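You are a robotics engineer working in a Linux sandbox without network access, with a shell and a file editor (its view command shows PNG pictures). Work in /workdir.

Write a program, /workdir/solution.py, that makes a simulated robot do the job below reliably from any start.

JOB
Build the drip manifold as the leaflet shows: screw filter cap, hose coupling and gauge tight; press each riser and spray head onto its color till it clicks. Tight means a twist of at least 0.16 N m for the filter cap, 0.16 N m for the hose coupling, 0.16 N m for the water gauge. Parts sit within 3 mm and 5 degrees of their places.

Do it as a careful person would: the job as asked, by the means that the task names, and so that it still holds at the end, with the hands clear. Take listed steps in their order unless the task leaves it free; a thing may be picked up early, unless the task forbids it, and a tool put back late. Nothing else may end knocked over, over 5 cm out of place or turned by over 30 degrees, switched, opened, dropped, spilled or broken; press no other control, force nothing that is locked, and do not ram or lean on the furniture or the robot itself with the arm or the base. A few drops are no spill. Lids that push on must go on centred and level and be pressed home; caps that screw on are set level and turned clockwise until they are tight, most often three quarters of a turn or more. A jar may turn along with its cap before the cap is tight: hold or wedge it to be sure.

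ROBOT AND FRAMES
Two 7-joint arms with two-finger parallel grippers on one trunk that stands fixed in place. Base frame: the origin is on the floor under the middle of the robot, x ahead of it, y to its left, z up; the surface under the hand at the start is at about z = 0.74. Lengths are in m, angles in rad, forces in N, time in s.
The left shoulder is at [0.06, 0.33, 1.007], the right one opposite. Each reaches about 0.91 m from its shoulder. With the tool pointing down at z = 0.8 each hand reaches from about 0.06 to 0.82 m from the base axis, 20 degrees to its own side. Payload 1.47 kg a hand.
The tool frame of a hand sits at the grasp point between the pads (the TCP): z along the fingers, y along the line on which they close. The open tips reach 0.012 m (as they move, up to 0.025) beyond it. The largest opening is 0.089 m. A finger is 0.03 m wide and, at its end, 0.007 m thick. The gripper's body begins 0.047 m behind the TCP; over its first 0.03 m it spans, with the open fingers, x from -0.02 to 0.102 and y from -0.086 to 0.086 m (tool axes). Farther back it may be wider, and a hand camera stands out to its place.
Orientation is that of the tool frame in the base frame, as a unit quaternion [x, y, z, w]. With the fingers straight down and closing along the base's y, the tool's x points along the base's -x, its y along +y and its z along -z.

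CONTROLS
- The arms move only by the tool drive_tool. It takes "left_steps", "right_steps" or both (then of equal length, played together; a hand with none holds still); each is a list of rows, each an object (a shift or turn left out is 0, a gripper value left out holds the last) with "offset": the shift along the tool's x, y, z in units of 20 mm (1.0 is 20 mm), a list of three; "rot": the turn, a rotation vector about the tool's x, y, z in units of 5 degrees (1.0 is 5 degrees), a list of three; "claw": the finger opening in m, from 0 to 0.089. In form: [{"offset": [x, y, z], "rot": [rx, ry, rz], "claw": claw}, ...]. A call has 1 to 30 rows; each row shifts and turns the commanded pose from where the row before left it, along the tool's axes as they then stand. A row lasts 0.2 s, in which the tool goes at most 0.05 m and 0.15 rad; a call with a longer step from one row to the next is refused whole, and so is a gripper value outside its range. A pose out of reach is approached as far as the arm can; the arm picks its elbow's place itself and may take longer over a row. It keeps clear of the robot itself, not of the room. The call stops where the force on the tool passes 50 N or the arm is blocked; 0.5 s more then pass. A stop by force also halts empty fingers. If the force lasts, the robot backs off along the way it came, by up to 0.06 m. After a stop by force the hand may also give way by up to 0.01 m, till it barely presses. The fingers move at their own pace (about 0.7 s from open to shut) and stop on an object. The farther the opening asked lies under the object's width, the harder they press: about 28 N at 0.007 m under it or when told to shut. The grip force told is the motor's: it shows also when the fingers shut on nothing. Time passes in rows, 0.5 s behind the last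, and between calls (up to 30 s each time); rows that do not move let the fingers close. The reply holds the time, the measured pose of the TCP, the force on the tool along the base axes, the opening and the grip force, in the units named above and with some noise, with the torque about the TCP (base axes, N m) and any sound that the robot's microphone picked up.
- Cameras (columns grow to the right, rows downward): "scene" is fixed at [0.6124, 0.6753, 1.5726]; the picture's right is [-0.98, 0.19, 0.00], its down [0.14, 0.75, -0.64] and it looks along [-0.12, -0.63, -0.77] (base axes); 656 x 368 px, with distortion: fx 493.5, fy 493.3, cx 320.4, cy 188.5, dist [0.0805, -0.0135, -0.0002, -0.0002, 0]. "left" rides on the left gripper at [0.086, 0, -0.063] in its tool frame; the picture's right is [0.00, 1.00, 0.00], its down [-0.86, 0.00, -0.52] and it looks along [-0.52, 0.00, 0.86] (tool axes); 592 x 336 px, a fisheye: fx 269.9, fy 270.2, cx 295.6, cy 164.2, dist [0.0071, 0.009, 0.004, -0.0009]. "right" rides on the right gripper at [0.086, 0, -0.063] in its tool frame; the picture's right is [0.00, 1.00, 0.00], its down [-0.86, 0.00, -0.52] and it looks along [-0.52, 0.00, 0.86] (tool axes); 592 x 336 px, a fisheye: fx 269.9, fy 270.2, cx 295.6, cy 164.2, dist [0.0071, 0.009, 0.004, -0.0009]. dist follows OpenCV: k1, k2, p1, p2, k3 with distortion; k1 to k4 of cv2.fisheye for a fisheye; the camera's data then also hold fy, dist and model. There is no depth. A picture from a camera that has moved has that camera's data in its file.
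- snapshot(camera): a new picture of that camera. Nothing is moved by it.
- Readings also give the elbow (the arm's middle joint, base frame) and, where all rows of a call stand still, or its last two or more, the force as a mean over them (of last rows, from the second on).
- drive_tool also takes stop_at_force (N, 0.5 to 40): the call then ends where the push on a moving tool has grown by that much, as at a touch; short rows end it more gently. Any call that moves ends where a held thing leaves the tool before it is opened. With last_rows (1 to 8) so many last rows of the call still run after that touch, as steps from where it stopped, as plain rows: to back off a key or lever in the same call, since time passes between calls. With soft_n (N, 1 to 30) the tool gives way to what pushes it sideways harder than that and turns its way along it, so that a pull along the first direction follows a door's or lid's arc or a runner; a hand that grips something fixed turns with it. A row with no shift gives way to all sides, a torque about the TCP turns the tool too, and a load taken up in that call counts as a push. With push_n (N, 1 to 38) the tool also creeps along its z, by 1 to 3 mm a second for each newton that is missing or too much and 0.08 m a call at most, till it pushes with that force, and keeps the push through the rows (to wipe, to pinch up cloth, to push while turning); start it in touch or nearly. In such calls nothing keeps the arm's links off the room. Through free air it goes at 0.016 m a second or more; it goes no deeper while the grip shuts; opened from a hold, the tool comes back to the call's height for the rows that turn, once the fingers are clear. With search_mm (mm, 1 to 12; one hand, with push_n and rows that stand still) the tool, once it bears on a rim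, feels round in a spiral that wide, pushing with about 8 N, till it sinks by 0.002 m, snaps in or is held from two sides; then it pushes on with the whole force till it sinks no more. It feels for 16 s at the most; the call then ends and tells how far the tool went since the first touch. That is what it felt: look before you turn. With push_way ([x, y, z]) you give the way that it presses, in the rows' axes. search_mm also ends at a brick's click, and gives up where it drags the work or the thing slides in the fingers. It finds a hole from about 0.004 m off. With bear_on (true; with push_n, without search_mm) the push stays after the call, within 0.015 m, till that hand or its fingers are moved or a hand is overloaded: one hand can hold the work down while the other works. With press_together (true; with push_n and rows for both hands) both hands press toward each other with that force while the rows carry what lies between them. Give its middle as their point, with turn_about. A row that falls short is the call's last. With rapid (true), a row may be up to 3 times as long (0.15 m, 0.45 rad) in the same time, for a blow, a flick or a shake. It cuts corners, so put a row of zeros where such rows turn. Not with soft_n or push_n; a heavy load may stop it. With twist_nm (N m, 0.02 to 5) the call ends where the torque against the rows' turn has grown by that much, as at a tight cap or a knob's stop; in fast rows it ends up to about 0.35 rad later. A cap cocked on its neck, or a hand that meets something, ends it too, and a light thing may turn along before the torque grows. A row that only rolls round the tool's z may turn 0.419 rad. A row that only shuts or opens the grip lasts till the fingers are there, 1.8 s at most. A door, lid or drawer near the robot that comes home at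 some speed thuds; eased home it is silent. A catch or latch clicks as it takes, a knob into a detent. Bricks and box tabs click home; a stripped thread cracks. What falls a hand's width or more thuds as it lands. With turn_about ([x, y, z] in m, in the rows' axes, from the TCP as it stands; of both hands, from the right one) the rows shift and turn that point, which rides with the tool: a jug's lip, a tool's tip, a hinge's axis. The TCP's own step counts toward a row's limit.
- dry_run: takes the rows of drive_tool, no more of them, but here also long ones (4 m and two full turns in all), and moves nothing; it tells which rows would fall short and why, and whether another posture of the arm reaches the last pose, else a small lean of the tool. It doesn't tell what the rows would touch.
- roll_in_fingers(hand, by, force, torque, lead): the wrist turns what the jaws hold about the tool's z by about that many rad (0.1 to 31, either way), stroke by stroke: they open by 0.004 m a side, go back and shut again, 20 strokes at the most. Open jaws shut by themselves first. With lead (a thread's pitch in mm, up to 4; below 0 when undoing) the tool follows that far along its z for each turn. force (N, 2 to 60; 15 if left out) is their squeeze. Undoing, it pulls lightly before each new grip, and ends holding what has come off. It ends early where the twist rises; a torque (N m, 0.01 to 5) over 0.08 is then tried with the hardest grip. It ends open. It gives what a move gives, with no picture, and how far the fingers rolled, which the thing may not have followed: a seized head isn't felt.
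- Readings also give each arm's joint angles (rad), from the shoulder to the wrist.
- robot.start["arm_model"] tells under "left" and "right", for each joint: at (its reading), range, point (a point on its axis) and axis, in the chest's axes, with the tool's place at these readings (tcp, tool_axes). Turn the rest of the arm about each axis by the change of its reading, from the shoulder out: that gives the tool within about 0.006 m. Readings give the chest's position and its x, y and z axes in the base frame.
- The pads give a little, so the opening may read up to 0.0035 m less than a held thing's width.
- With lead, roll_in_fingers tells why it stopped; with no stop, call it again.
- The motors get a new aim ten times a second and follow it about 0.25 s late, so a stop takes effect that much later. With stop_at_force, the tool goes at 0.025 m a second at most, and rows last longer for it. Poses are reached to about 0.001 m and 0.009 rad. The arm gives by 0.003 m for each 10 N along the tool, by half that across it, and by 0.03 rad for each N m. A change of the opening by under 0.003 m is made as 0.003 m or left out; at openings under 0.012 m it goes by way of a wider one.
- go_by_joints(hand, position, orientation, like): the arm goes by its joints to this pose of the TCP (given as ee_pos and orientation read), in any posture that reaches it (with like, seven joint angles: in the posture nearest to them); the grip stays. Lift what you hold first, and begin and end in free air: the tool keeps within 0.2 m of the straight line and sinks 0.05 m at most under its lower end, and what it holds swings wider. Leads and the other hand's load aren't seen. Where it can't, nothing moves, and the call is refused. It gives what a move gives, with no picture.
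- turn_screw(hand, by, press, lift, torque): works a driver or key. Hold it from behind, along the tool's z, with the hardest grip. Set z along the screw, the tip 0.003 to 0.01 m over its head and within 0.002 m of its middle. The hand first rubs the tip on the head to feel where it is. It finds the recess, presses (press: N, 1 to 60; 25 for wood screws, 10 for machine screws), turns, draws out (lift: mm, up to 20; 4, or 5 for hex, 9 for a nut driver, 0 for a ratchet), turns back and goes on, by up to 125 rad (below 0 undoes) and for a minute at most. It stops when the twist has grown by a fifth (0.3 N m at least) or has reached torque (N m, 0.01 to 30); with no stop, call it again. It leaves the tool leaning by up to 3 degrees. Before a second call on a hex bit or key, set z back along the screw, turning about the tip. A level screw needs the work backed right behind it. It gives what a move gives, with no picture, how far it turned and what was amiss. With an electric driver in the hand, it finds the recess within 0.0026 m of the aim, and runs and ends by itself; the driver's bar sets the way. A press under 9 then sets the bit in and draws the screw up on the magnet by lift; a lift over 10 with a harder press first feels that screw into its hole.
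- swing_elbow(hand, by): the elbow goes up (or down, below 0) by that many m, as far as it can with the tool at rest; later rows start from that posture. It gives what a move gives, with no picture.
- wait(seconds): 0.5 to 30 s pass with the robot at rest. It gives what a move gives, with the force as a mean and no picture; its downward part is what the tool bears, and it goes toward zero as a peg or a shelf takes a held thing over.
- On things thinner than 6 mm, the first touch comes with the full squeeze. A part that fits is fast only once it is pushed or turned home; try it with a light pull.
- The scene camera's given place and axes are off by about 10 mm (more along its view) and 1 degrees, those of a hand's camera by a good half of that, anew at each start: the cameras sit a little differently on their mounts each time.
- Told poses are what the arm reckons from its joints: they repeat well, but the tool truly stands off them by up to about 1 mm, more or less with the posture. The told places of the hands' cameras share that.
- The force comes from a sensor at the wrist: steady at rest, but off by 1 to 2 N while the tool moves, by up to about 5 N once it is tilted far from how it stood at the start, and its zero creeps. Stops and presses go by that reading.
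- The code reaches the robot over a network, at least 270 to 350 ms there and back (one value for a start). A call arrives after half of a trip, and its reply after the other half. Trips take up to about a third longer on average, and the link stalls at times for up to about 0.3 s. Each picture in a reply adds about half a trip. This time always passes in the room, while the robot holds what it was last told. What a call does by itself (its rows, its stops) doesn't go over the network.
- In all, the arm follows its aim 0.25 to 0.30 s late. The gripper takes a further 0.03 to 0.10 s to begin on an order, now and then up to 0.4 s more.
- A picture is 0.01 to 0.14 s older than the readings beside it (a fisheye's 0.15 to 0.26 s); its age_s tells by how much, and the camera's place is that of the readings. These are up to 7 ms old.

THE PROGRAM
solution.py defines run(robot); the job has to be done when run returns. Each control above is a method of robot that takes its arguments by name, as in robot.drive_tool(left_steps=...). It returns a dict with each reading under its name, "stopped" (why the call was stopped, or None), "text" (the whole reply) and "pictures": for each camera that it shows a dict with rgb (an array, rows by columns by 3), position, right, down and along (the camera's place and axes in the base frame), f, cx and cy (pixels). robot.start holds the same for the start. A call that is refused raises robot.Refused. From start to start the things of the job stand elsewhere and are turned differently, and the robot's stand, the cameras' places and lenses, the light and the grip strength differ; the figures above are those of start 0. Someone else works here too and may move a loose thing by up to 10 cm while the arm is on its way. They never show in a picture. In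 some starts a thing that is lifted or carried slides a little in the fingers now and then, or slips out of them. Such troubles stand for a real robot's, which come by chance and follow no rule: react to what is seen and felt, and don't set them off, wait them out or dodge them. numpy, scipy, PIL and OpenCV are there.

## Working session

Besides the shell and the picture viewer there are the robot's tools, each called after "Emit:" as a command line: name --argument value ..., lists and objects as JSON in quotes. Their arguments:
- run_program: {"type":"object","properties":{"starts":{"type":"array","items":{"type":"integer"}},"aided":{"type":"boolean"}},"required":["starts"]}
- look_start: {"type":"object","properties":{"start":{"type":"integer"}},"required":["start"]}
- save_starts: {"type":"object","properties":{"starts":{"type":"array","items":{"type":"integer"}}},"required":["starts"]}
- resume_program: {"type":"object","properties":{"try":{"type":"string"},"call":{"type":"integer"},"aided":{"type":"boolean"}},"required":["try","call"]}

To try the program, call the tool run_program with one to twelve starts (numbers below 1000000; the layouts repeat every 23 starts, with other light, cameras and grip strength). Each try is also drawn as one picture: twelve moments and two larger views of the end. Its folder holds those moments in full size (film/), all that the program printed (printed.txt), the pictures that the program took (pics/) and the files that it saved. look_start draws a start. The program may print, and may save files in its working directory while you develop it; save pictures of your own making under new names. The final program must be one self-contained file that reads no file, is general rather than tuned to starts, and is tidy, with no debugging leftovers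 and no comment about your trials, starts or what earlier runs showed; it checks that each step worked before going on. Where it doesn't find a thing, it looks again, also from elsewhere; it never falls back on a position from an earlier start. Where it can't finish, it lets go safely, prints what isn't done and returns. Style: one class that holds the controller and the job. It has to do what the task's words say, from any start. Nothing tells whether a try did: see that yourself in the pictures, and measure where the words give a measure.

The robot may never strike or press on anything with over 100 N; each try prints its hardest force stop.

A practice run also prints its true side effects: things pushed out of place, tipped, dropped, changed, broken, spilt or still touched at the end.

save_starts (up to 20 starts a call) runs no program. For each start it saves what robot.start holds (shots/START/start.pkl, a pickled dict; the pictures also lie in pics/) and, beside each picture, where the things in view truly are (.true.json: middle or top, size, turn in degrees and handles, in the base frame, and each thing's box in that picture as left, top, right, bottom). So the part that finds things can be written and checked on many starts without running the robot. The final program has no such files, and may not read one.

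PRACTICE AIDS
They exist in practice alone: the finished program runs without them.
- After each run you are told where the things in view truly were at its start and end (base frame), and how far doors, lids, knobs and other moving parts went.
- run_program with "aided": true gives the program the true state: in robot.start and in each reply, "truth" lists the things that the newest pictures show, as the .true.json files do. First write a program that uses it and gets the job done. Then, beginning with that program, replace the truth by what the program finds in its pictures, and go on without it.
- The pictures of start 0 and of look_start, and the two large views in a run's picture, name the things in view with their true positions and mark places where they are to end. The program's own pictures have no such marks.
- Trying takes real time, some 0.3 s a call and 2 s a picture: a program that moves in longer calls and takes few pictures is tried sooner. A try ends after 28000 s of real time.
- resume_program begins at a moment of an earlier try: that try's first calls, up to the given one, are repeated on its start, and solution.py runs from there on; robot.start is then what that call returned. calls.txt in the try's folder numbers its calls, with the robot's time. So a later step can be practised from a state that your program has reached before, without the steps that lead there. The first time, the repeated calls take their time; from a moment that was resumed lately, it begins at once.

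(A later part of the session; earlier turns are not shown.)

Emit:
run_program --starts '[0,1,2,3]' --aided true

```text
start 0: the program ran to its end; ended at 959 s after 534 calls; force stops 0; side effects: none; picture: runs/021_start0/film.png
truly, at the start (base frame, m): drip manifold middle [0.683, -0.013, 0.78], turned -135.0 degrees; filter screen middle [0.607, 0.037, 0.763], turned 178.0 degrees; filter cap middle [0.767, 0.223, 0.754], turned -107.0 degrees; hose coupling middle [0.682, 0.242, 0.753], turned 143.0 degrees; water gauge middle [0.503, 0.082, 0.759], turned 14.0 degrees; red riser middle [0.509, -0.045, 0.748], turned -133.0 degrees; red spray head middle [0.367, -0.039, 0.748], turned 33.0 degrees; yellow riser middle [0.498, -0.231, 0.787], turned -141.0 degrees; yellow spray head middle [0.591, 0.138, 0.748], turned -113.0 degrees; green riser middle [0.396, -0.105, 0.795], turned -141.0 degrees; green spray head middle [0.327, -0.08, 0.748], turned 26.0 degrees; blue riser middle [0.464, -0.189, 0.802], turned -141.0 degrees; blue spray head middle [0.543, -0.319, 0.748], turned -50.0 degrees; riser block middle [0.447, -0.168, 0.749], turned -141.0 degrees; gauge block middle [0.654, 0.152, 0.748], turned -135.0 degrees; manifold leaflet middle [0.787, -0.13, 0.873], turned -135.0 degrees
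truly, at the end (base frame, m): drip manifold middle [0.68, -0.013, 0.78], turned -135.0 degrees; filter cap middle [0.74, 0.048, 0.824], turned -129.0 degrees; hose coupling middle [0.786, 0.094, 0.822], turned 132.0 degrees; water gauge middle [0.691, -0.002, 0.813], turned -21.0 degrees; red riser middle [0.652, -0.041, 0.823], turned 137.0 degrees; red spray head middle [0.652, -0.041, 0.858], turned 106.0 degrees; yellow riser middle [0.626, -0.067, 0.831], turned 174.0 degrees; yellow spray head middle [0.591, 0.138, 0.748], turned -113.0 degrees; green riser middle [0.6, -0.093, 0.838], turned -99.0 degrees; green spray head middle [0.327, -0.08, 0.748], turned 26.0 degrees; blue riser middle [0.574, -0.119, 0.846], turned -157.0 degrees; blue spray head middle [0.543, -0.319, 0.748], turned -50.0 degrees
ay head.
Setback: there is no room to grasp the yellow spray head.
Setback: there is no room to grasp the yellow spray head.
Setback: there is no room to grasp the yellow spray head.
Setback: there is no room to grasp the yellow spray head.
Setback: there is no room to grasp the yellow spray head.
Setback: there is no room to grasp the yellow spray head.
Setback: there is no room to grasp the yellow spray head.
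Setback: there is no room to grasp the yellow spray head.
Setback: there is no room to grasp the yellow spray head.
Setback: there is no room to grasp the yellow spray head.
Setback: there is no room to grasp the yellow spray head.
Setback: there is no room to grasp the yellow spray head.
Setback: there is no room to grasp the yellow spray head.
Giving up: the yellow spray head could not be fitted.
Not done: yellow spray head, green spray head, blue spray head.
END t 958.8 cpu 24

start 1: the program ran to its end; ended at 509 s after 250 calls; force stops 0; side effects: none; picture: runs/021_start1/film.png
truly, at the start (base frame, m): drip manifold middle [0.682, -0.085, 0.78], turned -90.0 degrees; filter screen middle [0.571, 0.181, 0.763], turned 80.0 degrees; filter cap middle [0.807, 0.222, 0.754], turned 157.0 degrees; hose coupling middle [0.555, -0.079, 0.753], turned 108.0 degrees; water gauge middle [0.502, 0.085, 0.759], turned -152.0 degrees; red riser middle [0.816, -0.35, 0.748], turned -97.0 degrees; red spray head middle [0.603, -0.128, 0.748], turned 94.0 degrees; yellow riser middle [0.653, -0.332, 0.787], turned -93.0 degrees; yellow spray head middle [0.666, 0.185, 0.748], turned 120.0 degrees; green riser middle [0.491, -0.324, 0.795], turned -93.0 degrees; green spray head middle [0.605, -0.204, 0.748], turned 5.0 degrees; blue riser middle [0.599, -0.329, 0.802], turned -93.0 degrees; blue spray head middle [0.626, 0.214, 0.748], turned -108.0 degrees; riser block middle [0.572, -0.328, 0.749], turned -93.0 degrees; gauge block middle [0.555, 0.02, 0.748], turned -90.0 degrees
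truly, at the end (base frame, m): drip manifold middle [0.682, -0.085, 0.78], turned -90.0 degrees; filter cap middle [0.681, 0.0, 0.824], turned 130.0 degrees; hose coupling middle [0.681, 0.065, 0.822], turned 146.0 degrees; water gauge middle [0.682, -0.07, 0.813], turned -177.0 degrees; red riser middle [0.816, -0.35, 0.748], turned -97.0 degrees; red spray head middle [0.603, -0.128, 0.748], turned 94.0 degrees; yellow riser middle [0.653, -0.332, 0.787], turned -93.0 degrees; yellow spray head middle [0.666, 0.185, 0.748], turned 120.0 degrees; green riser middle [0.491, -0.324, 0.795], turned -93.0 degrees; green spray head middle [0.605, -0.204, 0.748], turned 5.0 degrees; blue riser middle [0.599, -0.329, 0.802], turned -93.0 degrees; blue spray head middle [0.626, 0.214, 0.748], turned -108.0 degrees; end cap middle [0.52, 0.45, 0.747], turned -90.0 degrees; thumb nut middle [0.54, 0.363, 0.747], turned -90.0 degrees; shaft bridge middle [0.525, 0.645, 0.745], turned -90.0 degrees; chain sprocket middle [0.598, 0.465, 0.749], turned -90.0 degrees
ser.
Setback: there is no room to grasp the red riser.
Setback: there is no room to grasp the red riser.
Setback: there is no room to grasp the red riser.
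Setback: there is no room to grasp the red riser.
Setback: there is no room to grasp the red riser.
Setback: there is no room to grasp the red riser.
Setback: there is no room to grasp the red riser.
Setback: there is no room to grasp the red riser.
Setback: there is no room to grasp the red riser.
Setback: there is no room to grasp the red riser.
Setback: there is no room to grasp the red riser.
Setback: there is no room to grasp the red riser.
Setback: there is no room to grasp the red riser.
Setback: there is no room to grasp the red riser.
Giving up: the red riser could not be fitted.
Not done: red riser, yellow riser, green riser, blue riser, red spray head, yellow spray head, green spray head, blue spray head.
END t 508.9 cpu 19

start 2: the program ran to its end; ended at 939 s after 514 calls; force stops 0; side effects: none; picture: runs/021_start2/film.png
truly, at the start (base frame, m): drip manifold middle [0.57, 0.119, 0.78], turned -95.0 degrees; filter screen middle [0.601, 0.495, 0.763], turned -84.0 degrees; filter cap middle [0.687, 0.388, 0.754], turned 37.0 degrees; hose coupling middle [0.451, 0.292, 0.753], turned 112.0 degrees; water gauge middle [0.478, 0.381, 0.759], turned 178.0 degrees; red riser middle [0.444, 0.109, 0.748], turned -115.0 degrees; red spray head middle [0.48, 0.026, 0.748], turned -53.0 degrees; yellow riser middle [0.59, -0.117, 0.787], turned -91.0 degrees; yellow spray head middle [0.432, 0.035, 0.748], turned 160.0 degrees; green riser middle [0.428, -0.115, 0.795], turned -91.0 degrees; green spray head middle [0.386, -0.173, 0.748], turned 55.0 degrees; blue riser middle [0.536, -0.116, 0.802], turned -91.0 degrees; blue spray head middle [0.387, 0.191, 0.748], turned 26.0 degrees; riser block middle [0.509, -0.116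, 0.749], turned -91.0 degrees; gauge block middle [0.455, 0.22, 0.748], turned -90.0 degrees
truly, at the end (base frame, m): drip manifold middle [0.57, 0.116, 0.78], turned -95.0 degrees; filter cap middle [0.578, 0.201, 0.824], turned 14.0 degrees; hose coupling middle [0.584, 0.265, 0.822], turned 79.0 degrees; water gauge middle [0.572, 0.131, 0.813], turned -179.0 degrees; red riser middle [0.567, 0.076, 0.823], turned 148.0 degrees; red spray head middle [0.567, 0.076, 0.858], turned 160.0 degrees; yellow riser middle [0.563, 0.039, 0.831], turned -19.0 degrees; yellow spray head middle [0.563, 0.039, 0.873], turned 175.0 degrees; green riser middle [0.56, 0.002, 0.838], turned -51.0 degrees; green spray head middle [0.56, 0.002, 0.888], turned -170.0 degrees; blue riser middle [0.557, -0.034, 0.846], turned -65.0 degrees; blue spray head middle [0.557, -0.034, 0.903], turned -125.0 degrees; thumb nut middle [0.44, 0.563, 0.747], turned -90.0 degrees; thumb nut middle [0.51, 0.583, 0.747], turned -90.0 degrees; motor capacitor middle [0.595, 0.56, 0.766], turned -90.0 degrees; gauge block middle [0.455, 0.22, 0.748], turned -90.0 degrees
Setback: the filter screen is not where it was.
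Setback: the water gauge slipped from the fingers.
The manifold is built.
END t 939.2 cpu 24

start 3: the program ran to its end; ended at 773 s after 410 calls; force stops 0; side effects: none; picture: runs/021_start3/film.png
truly, at the start (base frame, m): drip manifold middle [0.599, -0.044, 0.78], turned -90.0 degrees; filter screen middle [0.561, 0.215, 0.763], turned 60.0 degrees; filter cap middle [0.666, 0.287, 0.754], turned 108.0 degrees; hose coupling middle [0.504, 0.292, 0.753], turned 138.0 degrees; water gauge middle [0.41, 0.149, 0.759], turned -114.0 degrees; red riser middle [0.448, -0.336, 0.748], turned -151.0 degrees; red spray head middle [0.43, 0.088, 0.748], turned -85.0 degrees; yellow riser middle [0.681, -0.292, 0.787], turned -80.0 degrees; yellow spray head middle [0.487, -0.134, 0.748], turned 54.0 degrees; green riser middle [0.521, -0.32, 0.795], turned -80.0 degrees; green spray head middle [0.768, -0.365, 0.748], turned -19.0 degrees; blue riser middle [0.628, -0.301, 0.802], turned -80.0 degrees; blue spray head middle [0.481, 0.011, 0.748], turned -137.0 degrees; riser block middle [0.601, -0.306, 0.749], turned -80.0 degrees; gauge block middle [0.505, 0.07, 0.748], turned -90.0 degrees; thumb nut middle [0.49, 0.413, 0.747], turned -90.0 degrees
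truly, at the end (base frame, m): drip manifold middle [0.597, -0.043, 0.78], turned -90.0 degrees; filter cap middle [0.597, 0.042, 0.824], turned 64.0 degrees; hose coupling middle [0.597, 0.107, 0.822], turned 85.0 degrees; water gauge middle [0.597, -0.028, 0.813], turned -155.0 degrees; yellow spray head middle [0.521, -0.067, 0.748], turned 145.0 degrees; green riser middle [0.597, -0.157, 0.838], turned -40.0 degrees; green spray head middle [0.768, -0.365, 0.748], turned -19.0 degrees; blue riser middle [0.597, -0.194, 0.846], turned -67.0 degrees; blue spray head middle [0.481, 0.011, 0.748], turned -137.0 degrees; thumb nut middle [0.49, 0.413, 0.747], turned -90.0 degrees; thumb nut middle [0.56, 0.433, 0.747], turned -90.0 degrees
ay head.
Setback: there is no room to grasp the yellow spray head.
Setback: there is no room to grasp the yellow spray head.
Setback: there is no room to grasp the yellow spray head.
Setback: there is no room to grasp the yellow spray head.
Setback: there is no room to grasp the yellow spray head.
Setback: there is no room to grasp the yellow spray head.
Setback: there is no room to grasp the yellow spray head.
Setback: there is no room to grasp the yellow spray head.
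Setback: there is no room to grasp the yellow spray head.
Setback: there is no room to grasp the yellow spray head.
Setback: there is no room to grasp the yellow spray head.
Setback: there is no room to grasp the yellow spray head.
Setback: there is no room to grasp the yellow spray head.
Giving up: the yellow spray head could not be fitted.
Not done: yellow spray head, green spray head, blue spray head.
END t 773.0 cpu 24
```

```bash
cd /workdir && wc -l src/*.py && cat mk.sh && ls runs | tail -20
```

```text
  182 src/a_geometry.py
  134 src/b2_parts.py
   78 src/b_shapes.py
  275 src/c_vision.py
  208 src/d_finding.py
  329 src/e_motion.py
  304 src/f_job.py
 1510 total
#!/bin/bash
# mk.sh [final | RUN CALL]
cd /workdir
cat src/a_geometry.py src/b_shapes.py src/b2_parts.py src/c_vision.py src/d_finding.py src/e_motion.py src/f_job.py > core.py
if [ "$1" = final ]; then cp core.py solution.py; else
 { cat core.py; if [ -n "$1" ]; then echo "RESUME,CALL='$(ls -d /workdir/runs/$1*|head -1)',$2"; else echo "RESUME=None"; fi; cat dev/debug.py; } > solution.py; fi
python3 -m py_compile solution.py && wc -l core.py
012_start59
013_start13
013_start36
014_start100
014_start103
015_start115
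015_start120
015_start125
015_start128
015_start131
015_start137
016_start13
017_start13
018_start13
019_start13
020_start13
021_start0
021_start1
021_start2
021_start3
```

```bash
cd /workdir && cat src/a_geometry.py src/b_shapes.py
```

```text
"""Build the drip manifold with two arms and their hand cameras.

Lengths are in mm, along the robot's base axes, with z = 0 on the table top. Poses are 4 x 4
matrices, often stacked. A part's own z is its axis, starting at the end that goes on first.
"""
from types import SimpleNamespace as Record

import cv2
import numpy as np
from scipy.spatial.transform import Rotation

HANDS = ('left', 'right')
TABLE = np.array([0.0, 0.0, 0.74])
X, Y, Z = np.eye(3)
inverse = np.linalg.inv


# ---------------------------------------------------------------- geometry

def pose(place=(0, 0, 0), turn=(0, 0, 0)):
    """Poses from places and rotation vectors."""
    place, turn = np.broadcast_arrays(np.asarray(place, float), np.asarray(turn, float))
    result = np.tile(np.eye(4), place.shape[:-1] + (1, 1))
    turned = Rotation.from_rotvec(turn.reshape(-1, 3).copy()).as_matrix()
    result[..., :3, :3] = turned.reshape(place.shape + (3,))
    result[..., :3, 3] = place
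    return result


def about(axis, degrees):
    return pose(turn=np.radians(degrees)[..., None] * axis)


def raised(poses, by):
    return pose(np.asarray(by, float)[..., None] * Z) @ poses


def apply(poses, points):
    return points @ np.swapaxes(poses[..., :3, :3], -1, -2) + poses[..., None, :3, 3]


def place_of(poses):
    return poses[..., :3, 3]


def turn_of(poses):
    turns = Rotation.from_matrix(poses[..., :3, :3].reshape(-1, 3, 3)).as_rotvec()
    return turns.reshape(poses.shape[:-2] + (3,))


def length(vectors):
    return np.sqrt(np.einsum('...i,...i', vectors, vectors))


def unit(vectors):
    return vectors / (length(vectors)[..., None] + 1e-12)


def grid(*axes):
    """Every combination of the given values, one in each row."""
    return np.stack(np.meshgrid(*axes, indexing='ij'), -1).reshape(-1, len(axes)).astype(float)


def gap(one, other):
    """The distance between two poses, and the angle between them in degrees."""
    move = inverse(one) @ other
    return length(place_of(move)), np.degrees(length(turn_of(move)))


def stood_on(at, place):
    """The pose moved to the place and set upright by the shortest turn."""
    axis = at[:3, 2]
    return pose(place, unit(np.cross(axis, Z)) * np.arccos(min(axis[2], 1))) @ pose(-place_of(at)) @ at


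def divided(poses, step=45.0, angle=0.135):
    """The same path with its steps cut short enough, each a straight line and an even turn."""
    path = [poses[0]]
    for begin, end in zip(poses, poses[1:]):
        move = inverse(begin) @ end
        shift, turn = place_of(move), turn_of(move)
        count = int(np.ceil(max(length(shift) / step, length(turn) / angle, 1e-6)))
        shares = np.arange(1, count + 1)[:, None] / count
        path.extend(begin @ pose(shares * shift, shares * turn))


def rows_along(path):
    """The rows of drive_tool that lead through these poses."""
    moves = inverse(path[:-1]) @ path[1:]
    return [{'offset': (shift / 20).tolist(), 'rot': (np.degrees(turn) / 5).tolist()}
            for shift, turn in zip(place_of(moves), turn_of(moves))]


# ---------------------------------------------------------------- the arm and its hand

POINTING_DOWN = about(Y, 180)
CAMERA = pose((86, 0, -62.8)) @ about(Y, -31.17) @ about(Z, 90)
OPEN = 89.0


def arm_from(start, hand):
    """The arm's joints as twists, from the model that the robot gives."""
    model = start['arm_model'][hand]
    chest = pose(1000 * (start['chest position'] - TABLE))
    chest[:3, :3] = np.transpose(start['chest axes'])
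    points = apply(chest, 1000 * np.array(model['point']))
    axes = unit(model['axis'] @ chest[:3, :3].T)
    twists = np.zeros((7, 4, 4))
    twists[:, :3, :3] = np.cross(np.eye(3), axes[:, None])
    twists[:, :3, 3] = np.cross(points, axes)
    turn = Rotation.from_matrix(np.transpose(model['tool_axes'])).as_rotvec()
    low, high = np.transpose(model['range'])
    return Record(at=np.array(model['at']), low=low, high=high, points=points, axes=axes,
                  twists=twists, tool=chest @ pose(1000 * np.array(model['tcp']), turn))


def forward(arm, joints):
    """The tool's pose and each joint's point and axis, for every row of joint angles."""
    link, points, axes = np.eye(4), [], []
    for k, twist in enumerate(arm.twists):
        angle = (joints[:, k] - arm.at[k])[:, None, None]
        link = link @ (np.eye(4) + np.sin(angle) * twist + (1 - np.cos(angle)) * (twist @ twist))
        points.append(link[:, :3, :3] @ arm.points[k] + place_of(link))
        axes.append(link[:, :3, :3] @ arm.axes[k])
    return link @ arm.tool, np.stack(points, 1), np.stack(axes, 1)


def backward(arm, goals, seeds, rounds=18):
    """Joint angles near the seeds that reach the goals, and whether they do so with room left."""
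    joints = np.array(np.broadcast_to(seeds, (len(goals), 7)))
    low, high = arm.low + 0.12, arm.high - 0.12
    low[3], low[5], high[3], high[5] = 0.55, 0.2, 2.7, 2.6
    for _ in range(rounds):
        tools, points, axes = forward(arm, joints)
        way = tools[:, :3, 2]
        miss = np.hstack([place_of(goals) - place_of(tools), 200 * (goals[:, :3, 2] - way)])
        effect = np.concatenate([np.cross(axes, place_of(tools)[:, None] - points),
                                 200 * np.cross(axes, way[:, None])], 2)[:, :6]
        pull = np.linalg.solve(np.swapaxes(effect, 1, 2) @ effect + 150 * np.eye(6), miss[..., None])
        step = (effect @ pull)[..., 0]
        step *= np.minimum(1, 0.5 / (np.abs(step).max(1, keepdims=True) + 1e-9))
        joints[:, :6] = np.clip(joints[:, :6] + step, low[:6], high[:6])
    tools = forward(arm, joints)[0]
    across = np.einsum('ni,nij->nj', goals[:, :3, 0], tools[:, :3, :2])
    joints[:, 6] += np.arctan2(across[:, 1], across[:, 0]) * np.sign(arm.axes[6] @ arm.tool[:3, 2])
    return joints, (length(miss) < 1) & (low[6] < joints[:, 6]) & (joints[:, 6] < high[6])


def fingertip(opening):
    """How far the fingertips reach beyond the tool's origin."""
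    return np.interp(opening, (0, 16, 30, 45, 60, OPEN), (24.2, 25.3, 25.2, 23.7, 21, 12.6))


def skin(low, high, step):
    """Points over the faces of a box, no farther apart than the step."""
    points = grid(*(np.linspace(a, b, int(np.ceil((b - a) / step)) + 1) for a, b in zip(low, high)))
    return points[((points == low) | (points == high)).any(1)]


def finger_points(opening):
    inner, tip = opening / 2, fingertip(opening)
    finger = np.vstack([skin((-15, inner, tip - 9), (15, inner + 7, tip), 10),
                        skin((-15, inner, -4), (15, inner + 14, tip - 10), 11)])
    return np.vstack([finger, finger * (1, -1, 1), skin((-15, -inner - 18, -35), (15, inner + 18, -14), 11)])


def body_points(opening):
    knuckle = min(opening / 2 + 52, 87)
    return np.vstack([skin(low, high, 19) for low, high in (
        ((-9, -knuckle, -70), (9, knuckle, -34)), ((-27, -54, -60), (27, 54, -45)),
        ((-33, -55, -160), (33, 55, -70)), ((-58, -19, -118), (-45, 19, -80)),
        ((45, -15, -115), (64, 15, -100)), ((74, -15, -96), (112, 15, -64)))])


def link_points(arm, joints):
    """Middles of balls that cover the wrist and the forearm."""
    tools, points, _ = forward(arm, joints)
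    shares = np.linspace(0, 1, 7)[:, None]
    forearm = points[:, None, 3] * shares + points[:, None, 4] * (1 - shares)
    return np.concatenate([apply(tools, grid((0,), (0,), (-185, -245))), forearm], 1)


# ---------------------------------------------------------------- the things of the job

def lathe(*corners, at=np.eye(4)):
    """A turned piece: corners (height, radius, paint of the face that follows) about its z."""
    profile = np.array([corner[:2] for corner in corners], float)
    middle = (profile[:, 0].min() + profile[:, 0].max()) / 2
    return Record(pose=at, profile=profile, paints=[corner[2] for corner in corners[:-1]],
                  middle=np.array([0, 0, middle, 1]), size=length(profile - (middle, 0)).max())


def box(low, high, paint='unknown', at=np.eye(4)):
    bounds = np.array([low, high], float)
    return Record(pose=at, profile=None, bounds=bounds, paints=[paint],
                  middle=np.append(bounds.mean(0), 1), size=length(bounds[1] - bounds[0]) / 2)


def moved(shape, by):
    return [Record(**{**vars(piece), 'pose': by @ piece.pose}) for piece in shape]


def convex_bits(piece):
    """The corners of convex bodies that make up the piece."""
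    if piece.profile is None:
        across, along, up = piece.bounds.T
        levels = np.linspace(*up, int((up[1] - up[0]) / 8) + 2)
        rings = np.array([grid(across, along, (level,)) for level in levels])
    else:
        circle = about(Z, np.arange(0, 360, 22.5))[:, :3, 0]
        rings = piece.profile[:, None, 1:] * circle + piece.profile[:, None, :1] * Z
    return apply(piece.pose, np.concatenate([rings[:-1], rings[1:]], 1))


# ---------------------------------------------------------------- the height map

CELL = 2.0
MAP_CORNER = np.array([100.0, -700.0])
MAP_SIZE = (500, 700)


def cells_of(points):
    cells = np.rint((points[..., :2] - MAP_CORNER) / CELL).astype(int)
    return np.clip(cells[..., 0], 0, MAP_SIZE[0] - 1), np.clip(cells[..., 1], 0, MAP_SIZE[1] - 1)


def heights_of(shape):
    """The shape seen from above, as the height of its top in every cell of the map."""
    heights = np.zeros(MAP_SIZE, np.int16)
    bits = [bit for piece in shape for bit in convex_bits(piece)]
    for bit in sorted(bits, key=lambda bit: bit[:, 2].max()):
        hull = cv2.convexHull(np.stack(cells_of(bit)[::-1], 1).astype(np.int32))
        cv2.fillConvexPoly(heights, hull, int(round(bit[:, 2].max())))
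    return heights


def widened(heights):
    """Copies of the map with everything on it grown by some margins."""
    maps = {0: heights}
    for k in range(1, 41):
        heights = cv2.dilate(heights, cv2.getStructuringElement(
            cv2.MORPH_CROSS if k % 2 else cv2.MORPH_RECT, (3, 3)))
        if k * CELL in (2, 6, 16, 56, 80):
            maps[k * CELL] = heights
    return maps


def intrusion(maps, points, margin, on_table=False):
    """How deep the deepest of each set of points lies within the margin round things."""
    heights = maps[margin][cells_of(points)]
    floor = heights + (margin * (heights > 0) if on_table else margin)
    return np.maximum(floor - points[..., 2], 0).max(-1)



def nearness(maps, points, least, liked, on_table=False):
    """A cost that grows as points come nearer to things than is liked, and is inf within the least margin."""
    cost = np.minimum(intrusion(maps, points, liked, on_table) / (liked - least), 1.5)
    return np.where(intrusion(maps, points, least, on_table) > 0, np.inf, cost)
```

```bash
cd /workdir && cat src/b2_parts.py
```

```text
# ---------------------------------------------------------------- the kit

COLOURS = ('red', 'yellow', 'green', 'blue')
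INLET, HOUSING, GAUGE_PORT = -150, -85, -15
SOCKETS = dict(zip(COLOURS, (40, 77, 114, 151)))
RISER_LENGTHS = dict(zip(COLOURS, (66, 81, 96, 111)))
RISER_FOOT = 50
MANIFOLD = [
    box((-179.6, -44.8, 0), (179.6, 44.8, 18), 'board'),
    lathe((-169, 0, 'grey'), (-169, 15.5, 'grey'), (-134.5, 15.5, 'grey'), (-134.5, 13.5, 'grey'),
          (164.5, 13.5, 'grey'), (164.5, 15.7, 'grey'), (174.5, 15.7, 'grey'), (174.5, 0),
          at=pose(31.4 * Z) @ about(Y, 90)),
    lathe((31, 14, 'grey'), (60, 14, 'grey'), (60, 9.7, 'grey'), (72, 9.7, 'grey'), (72, 0),
          at=pose(INLET * X)),
    lathe((18, 20.9, 'black'), (69, 20.9, 'black'), (69, 16, 'black'), (79.5, 16, 'black'), (79.5, 0),
          at=pose(HOUSING * X)),
    lathe((31, 10.8, 'grey'), (64, 10.8, 'grey'), (64, 0), at=pose(GAUGE_PORT * X)),
    *(box((x - 15.6, -42, 18), (x + 15.6, -22.2, 18.3), colour) for colour, x in SOCKETS.items()),
    *(lathe((31, 10.3, 'grey'), (56.5, 10.3, colour), (61.1, 10.3, colour), (61.1, 6.3, colour),
            (59.9, 6.3, 'grey'), (RISER_FOOT, 6.3, 'grey'), (RISER_FOOT, 0), at=pose(x * X))
      for colour, x in SOCKETS.items()),
]
SCREEN = lathe((0, 0, 'unknown'), (0, 12.9, 'rust'), (6, 12.9, 'unknown'), (21, 12.9, 'rust'),
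               (24.6, 12.9, 'unknown'), (39, 12.9, 'rust'), (44.3, 12.9, 'unknown'), (46, 11.5, 'rust'), (46, 0))
FAR_SCREEN = lathe((0, 0, 'unknown'), (0, 12.9, 'orange'), (6, 12.9, 'unknown'), (39, 12.9, 'orange'),
                   (44.3, 12.9, 'orange'), (46, 11.5, 'orange'), (46, 0))
CAP = lathe((0, 0, 'dark'), (0, 21.5, 'dark'), (25.4, 21.5, 'dark'), (28, 19.5, 'dark'), (28, 0))
COUPLING = lathe((0, 0, 'brass'), (0, 15, 'brass'), (14, 15, 'brass'), (14, 12.5, 'brass'),
                 (17, 12.5, 'brass'), (17, 8.7, 'brass'), (28.5, 8.7, 'brass'), (28.5, 7.5, 'brass'),
                 (33, 7.5, 'dark'), (35, 7.5, 'brass'), (40, 7.5, 'brass'), (40, 0))
GAUGE = lathe((0, 0, 'brass'), (0, 6.5, 'brass'), (20, 6.5, 'unknown'), (20, 21, 'unknown'),
              (36.5, 21, 'slate'), (37.9, 19.2, 'dial'), (37.9, 1.7, 'dark'), (37.9, 0))
FAR_GAUGE = lathe((0, 0, 'brass'), (0, 6.5, 'brass'), (20, 6.5, 'unknown'), (20, 21, 'unknown'),
                  (38, 19.8, 'white'), (38, 0))


def riser_shape(top, colour):
    return lathe((0, 0, 'unknown'), (0, 3.6, 'unknown'), (2.2, 5.6, 'dark'), (12.2, 5.6, colour),
                 (12.2, 7.9, colour), (13, 8.8, colour), (27.3, 8.8, colour), (28.1, 7.9, colour),
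                 (28.1, 6.25, 'dark'), (top - 8.6, 6.25, 'dark'), (top - 8.6, 4, colour),
                 (top - 1.2, 4, colour), (top, 2.8, colour), (top, 0))


def head_shape(colour, groove):
    return lathe((9, 0, 'dark'), (9, 4, 'dark'), (1.5, 4, colour), (0, 5.5, colour), (0, 8.3, colour),
                 (13.4, 8.3, colour), (14.7, 6.7, groove), (14.7, 2.3, 'dark'), (17.5, 2.3, groove),
                 (20.3, 8, colour), (20.8, 8, colour), (20.8, 0))


def resting(piece, spot, tilt, floor=0.0):
    """The piece's pose when it lies at this tilt with the spot on its axis over the origin."""
    lying = about(Y, tilt) @ pose(-spot * Z)
    return raised(lying, floor - apply(lying, convex_bits(piece).reshape(-1, 3))[:, 2].min())


def new_part(name, piece, paint, spot, tilts, floor=0.0, pitch=0.0, from_afar=None, shading=None, **figures):
    """A part of the kit.

    It is found by a paint round a spot of its axis, resting at one of the tilts (upright on this
    floor). It is gripped over a span of its axis where it has a width, no lower than lowest. It goes
    onto a port: its foot meets the rim, is set down to its seat, and ends at home.
    """
    return Record(name=name, piece=piece, from_afar=from_afar or piece, shading=shading, paint=paint, spot=spot, pitch=pitch,
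                  top=piece.profile[:, 0].max(), radius=piece.profile[:, 1].max(),
                  rests=[resting(piece, spot, tilt, 0 if tilt else floor) for tilt in tilts],
                  state='lost', at=None, **figures)


def kit():
    """The parts, in the leaflet's order."""
    parts = [
        new_part('filter screen', SCREEN, 'orange', 45, (0, 90), span=(36, 46), width=25.6, lowest=36.5,
                 port=HOUSING, rim=80, seat=46, home=46, from_afar=FAR_SCREEN),
        new_part('filter cap', CAP, 'slate', 27, (0,), span=(8, 28), width=44, lowest=6,
                 port=HOUSING, rim=80, seat=78, home=70, pitch=2),
        new_part('hose coupling', COUPLING, 'brass', 12, (104, 0), span=(0, 14), width=30, lowest=-7,
                 port=INLET, rim=73, seat=71, home=62, pitch=2),
        new_part('water gauge', GAUGE, 'white', 38, (0,), span=(21, 38), width=42, lowest=20,
                 port=GAUGE_PORT, rim=64, seat=60, home=54, pitch=1.5, from_afar=FAR_GAUGE),
    ]
    near = {colour: 'gold' if colour == 'yellow' else colour for colour in COLOURS}
    for colour, top in RISER_LENGTHS.items():
        parts.append(new_part(colour + ' riser', riser_shape(top, near[colour]), colour, 20,
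                              (0, 90 + np.degrees(3.1 / (top - 36))), floor=7,
                              span=(top - 36, top - 9), width=12.5, lowest=30,
                              port=SOCKETS[colour], rim=61.5, seat=RISER_FOOT + 2, home=RISER_FOOT,
                              from_afar=riser_shape(top, colour)))
    for colour, top in RISER_LENGTHS.items():
        rim = RISER_FOOT + top
        parts.append(new_part(colour + ' spray head', head_shape(near[colour], near[colour]), colour, 10,
                              (90, 0, 180), span=(0, 13), width=16.6, lowest=-30,
                              port=SOCKETS[colour], rim=rim, seat=rim - 3.5, home=rim - 9,
                              from_afar=head_shape(colour, colour), shading=head_shape(colour, 'dark')))
    return parts


def middle_of(part, at):
    return place_of(at @ pose(part.top / 2 * Z))


def hold_of(part, slant, along, depth):
    """The part's pose in the tool's axes when the point that far along it lies this deep in the fingers."""
    inside = pose((fingertip(part.width) - np.asarray(depth))[..., None] * Z)
    return inside @ about(Y, 180 - slant) @ pose(-np.asarray(along)[..., None] * Z)


def holds_for(part, rest):
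    """The best hold at each slant for the part where it rests like this, and the cost of each."""
    tip, (low, high) = fingertip(part.width), part.span
    lying = abs(rest[2, 2]) < 0.9
    choices = grid(np.arange(low - 10, high + 10, 1.0), np.arange(0, 16, 0.5))
    holds, costs = [], []
    for slant in np.outer((-1, 1), np.arange(40, 101, 5)).flat if lying else np.arange(-30, 31, 10):
        trial = hold_of(part, slant, *choices.T)
        line = apply(trial, np.linspace(low, high, 14)[:, None] * Z)
        inside = np.clip(np.minimum(15 - np.abs(line[..., 0]), tip - line[..., 2]) / 5, 0, 1)
        middle = (line * inside[..., None]).sum(1) / (inside.sum(1)[:, None] + 1e-9)
        cost = (4 * (1 - inside.mean(1)) + 0.05 * np.abs(middle[:, 0]) + 0.01 * np.abs(tip - middle[:, 2] - 12)
                + (0 if lying else abs(slant) / 15))
        pads = apply(inverse(trial), grid((-15, 15), (0,), (tip, tip - 30)))
        floors = [apply(rest @ about(Z, spin), pads)[..., 2].min(1) for spin in (0, 180)]
        cost[(pads[..., 2].min(1) < part.lowest) | (np.maximum(*floors) < 1.3) | (line[:, -1, 2] < -20)] = np.inf
        if cost.min() < 2.5 or not lying:
            holds.append(trial[cost.argmin()])
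            costs.append(cost.min())
    return np.array(holds), np.array(costs)


def turning_hold(part, slant):
    """The deepest hold at this slant that stays above the port, with the axis through the pads."""
    depth, angle = 12, np.radians(slant)
    return hold_of(part, slant, max(part.lowest, 1) + depth * np.cos(angle) + 15 * abs(np.sin(angle)), depth)
```

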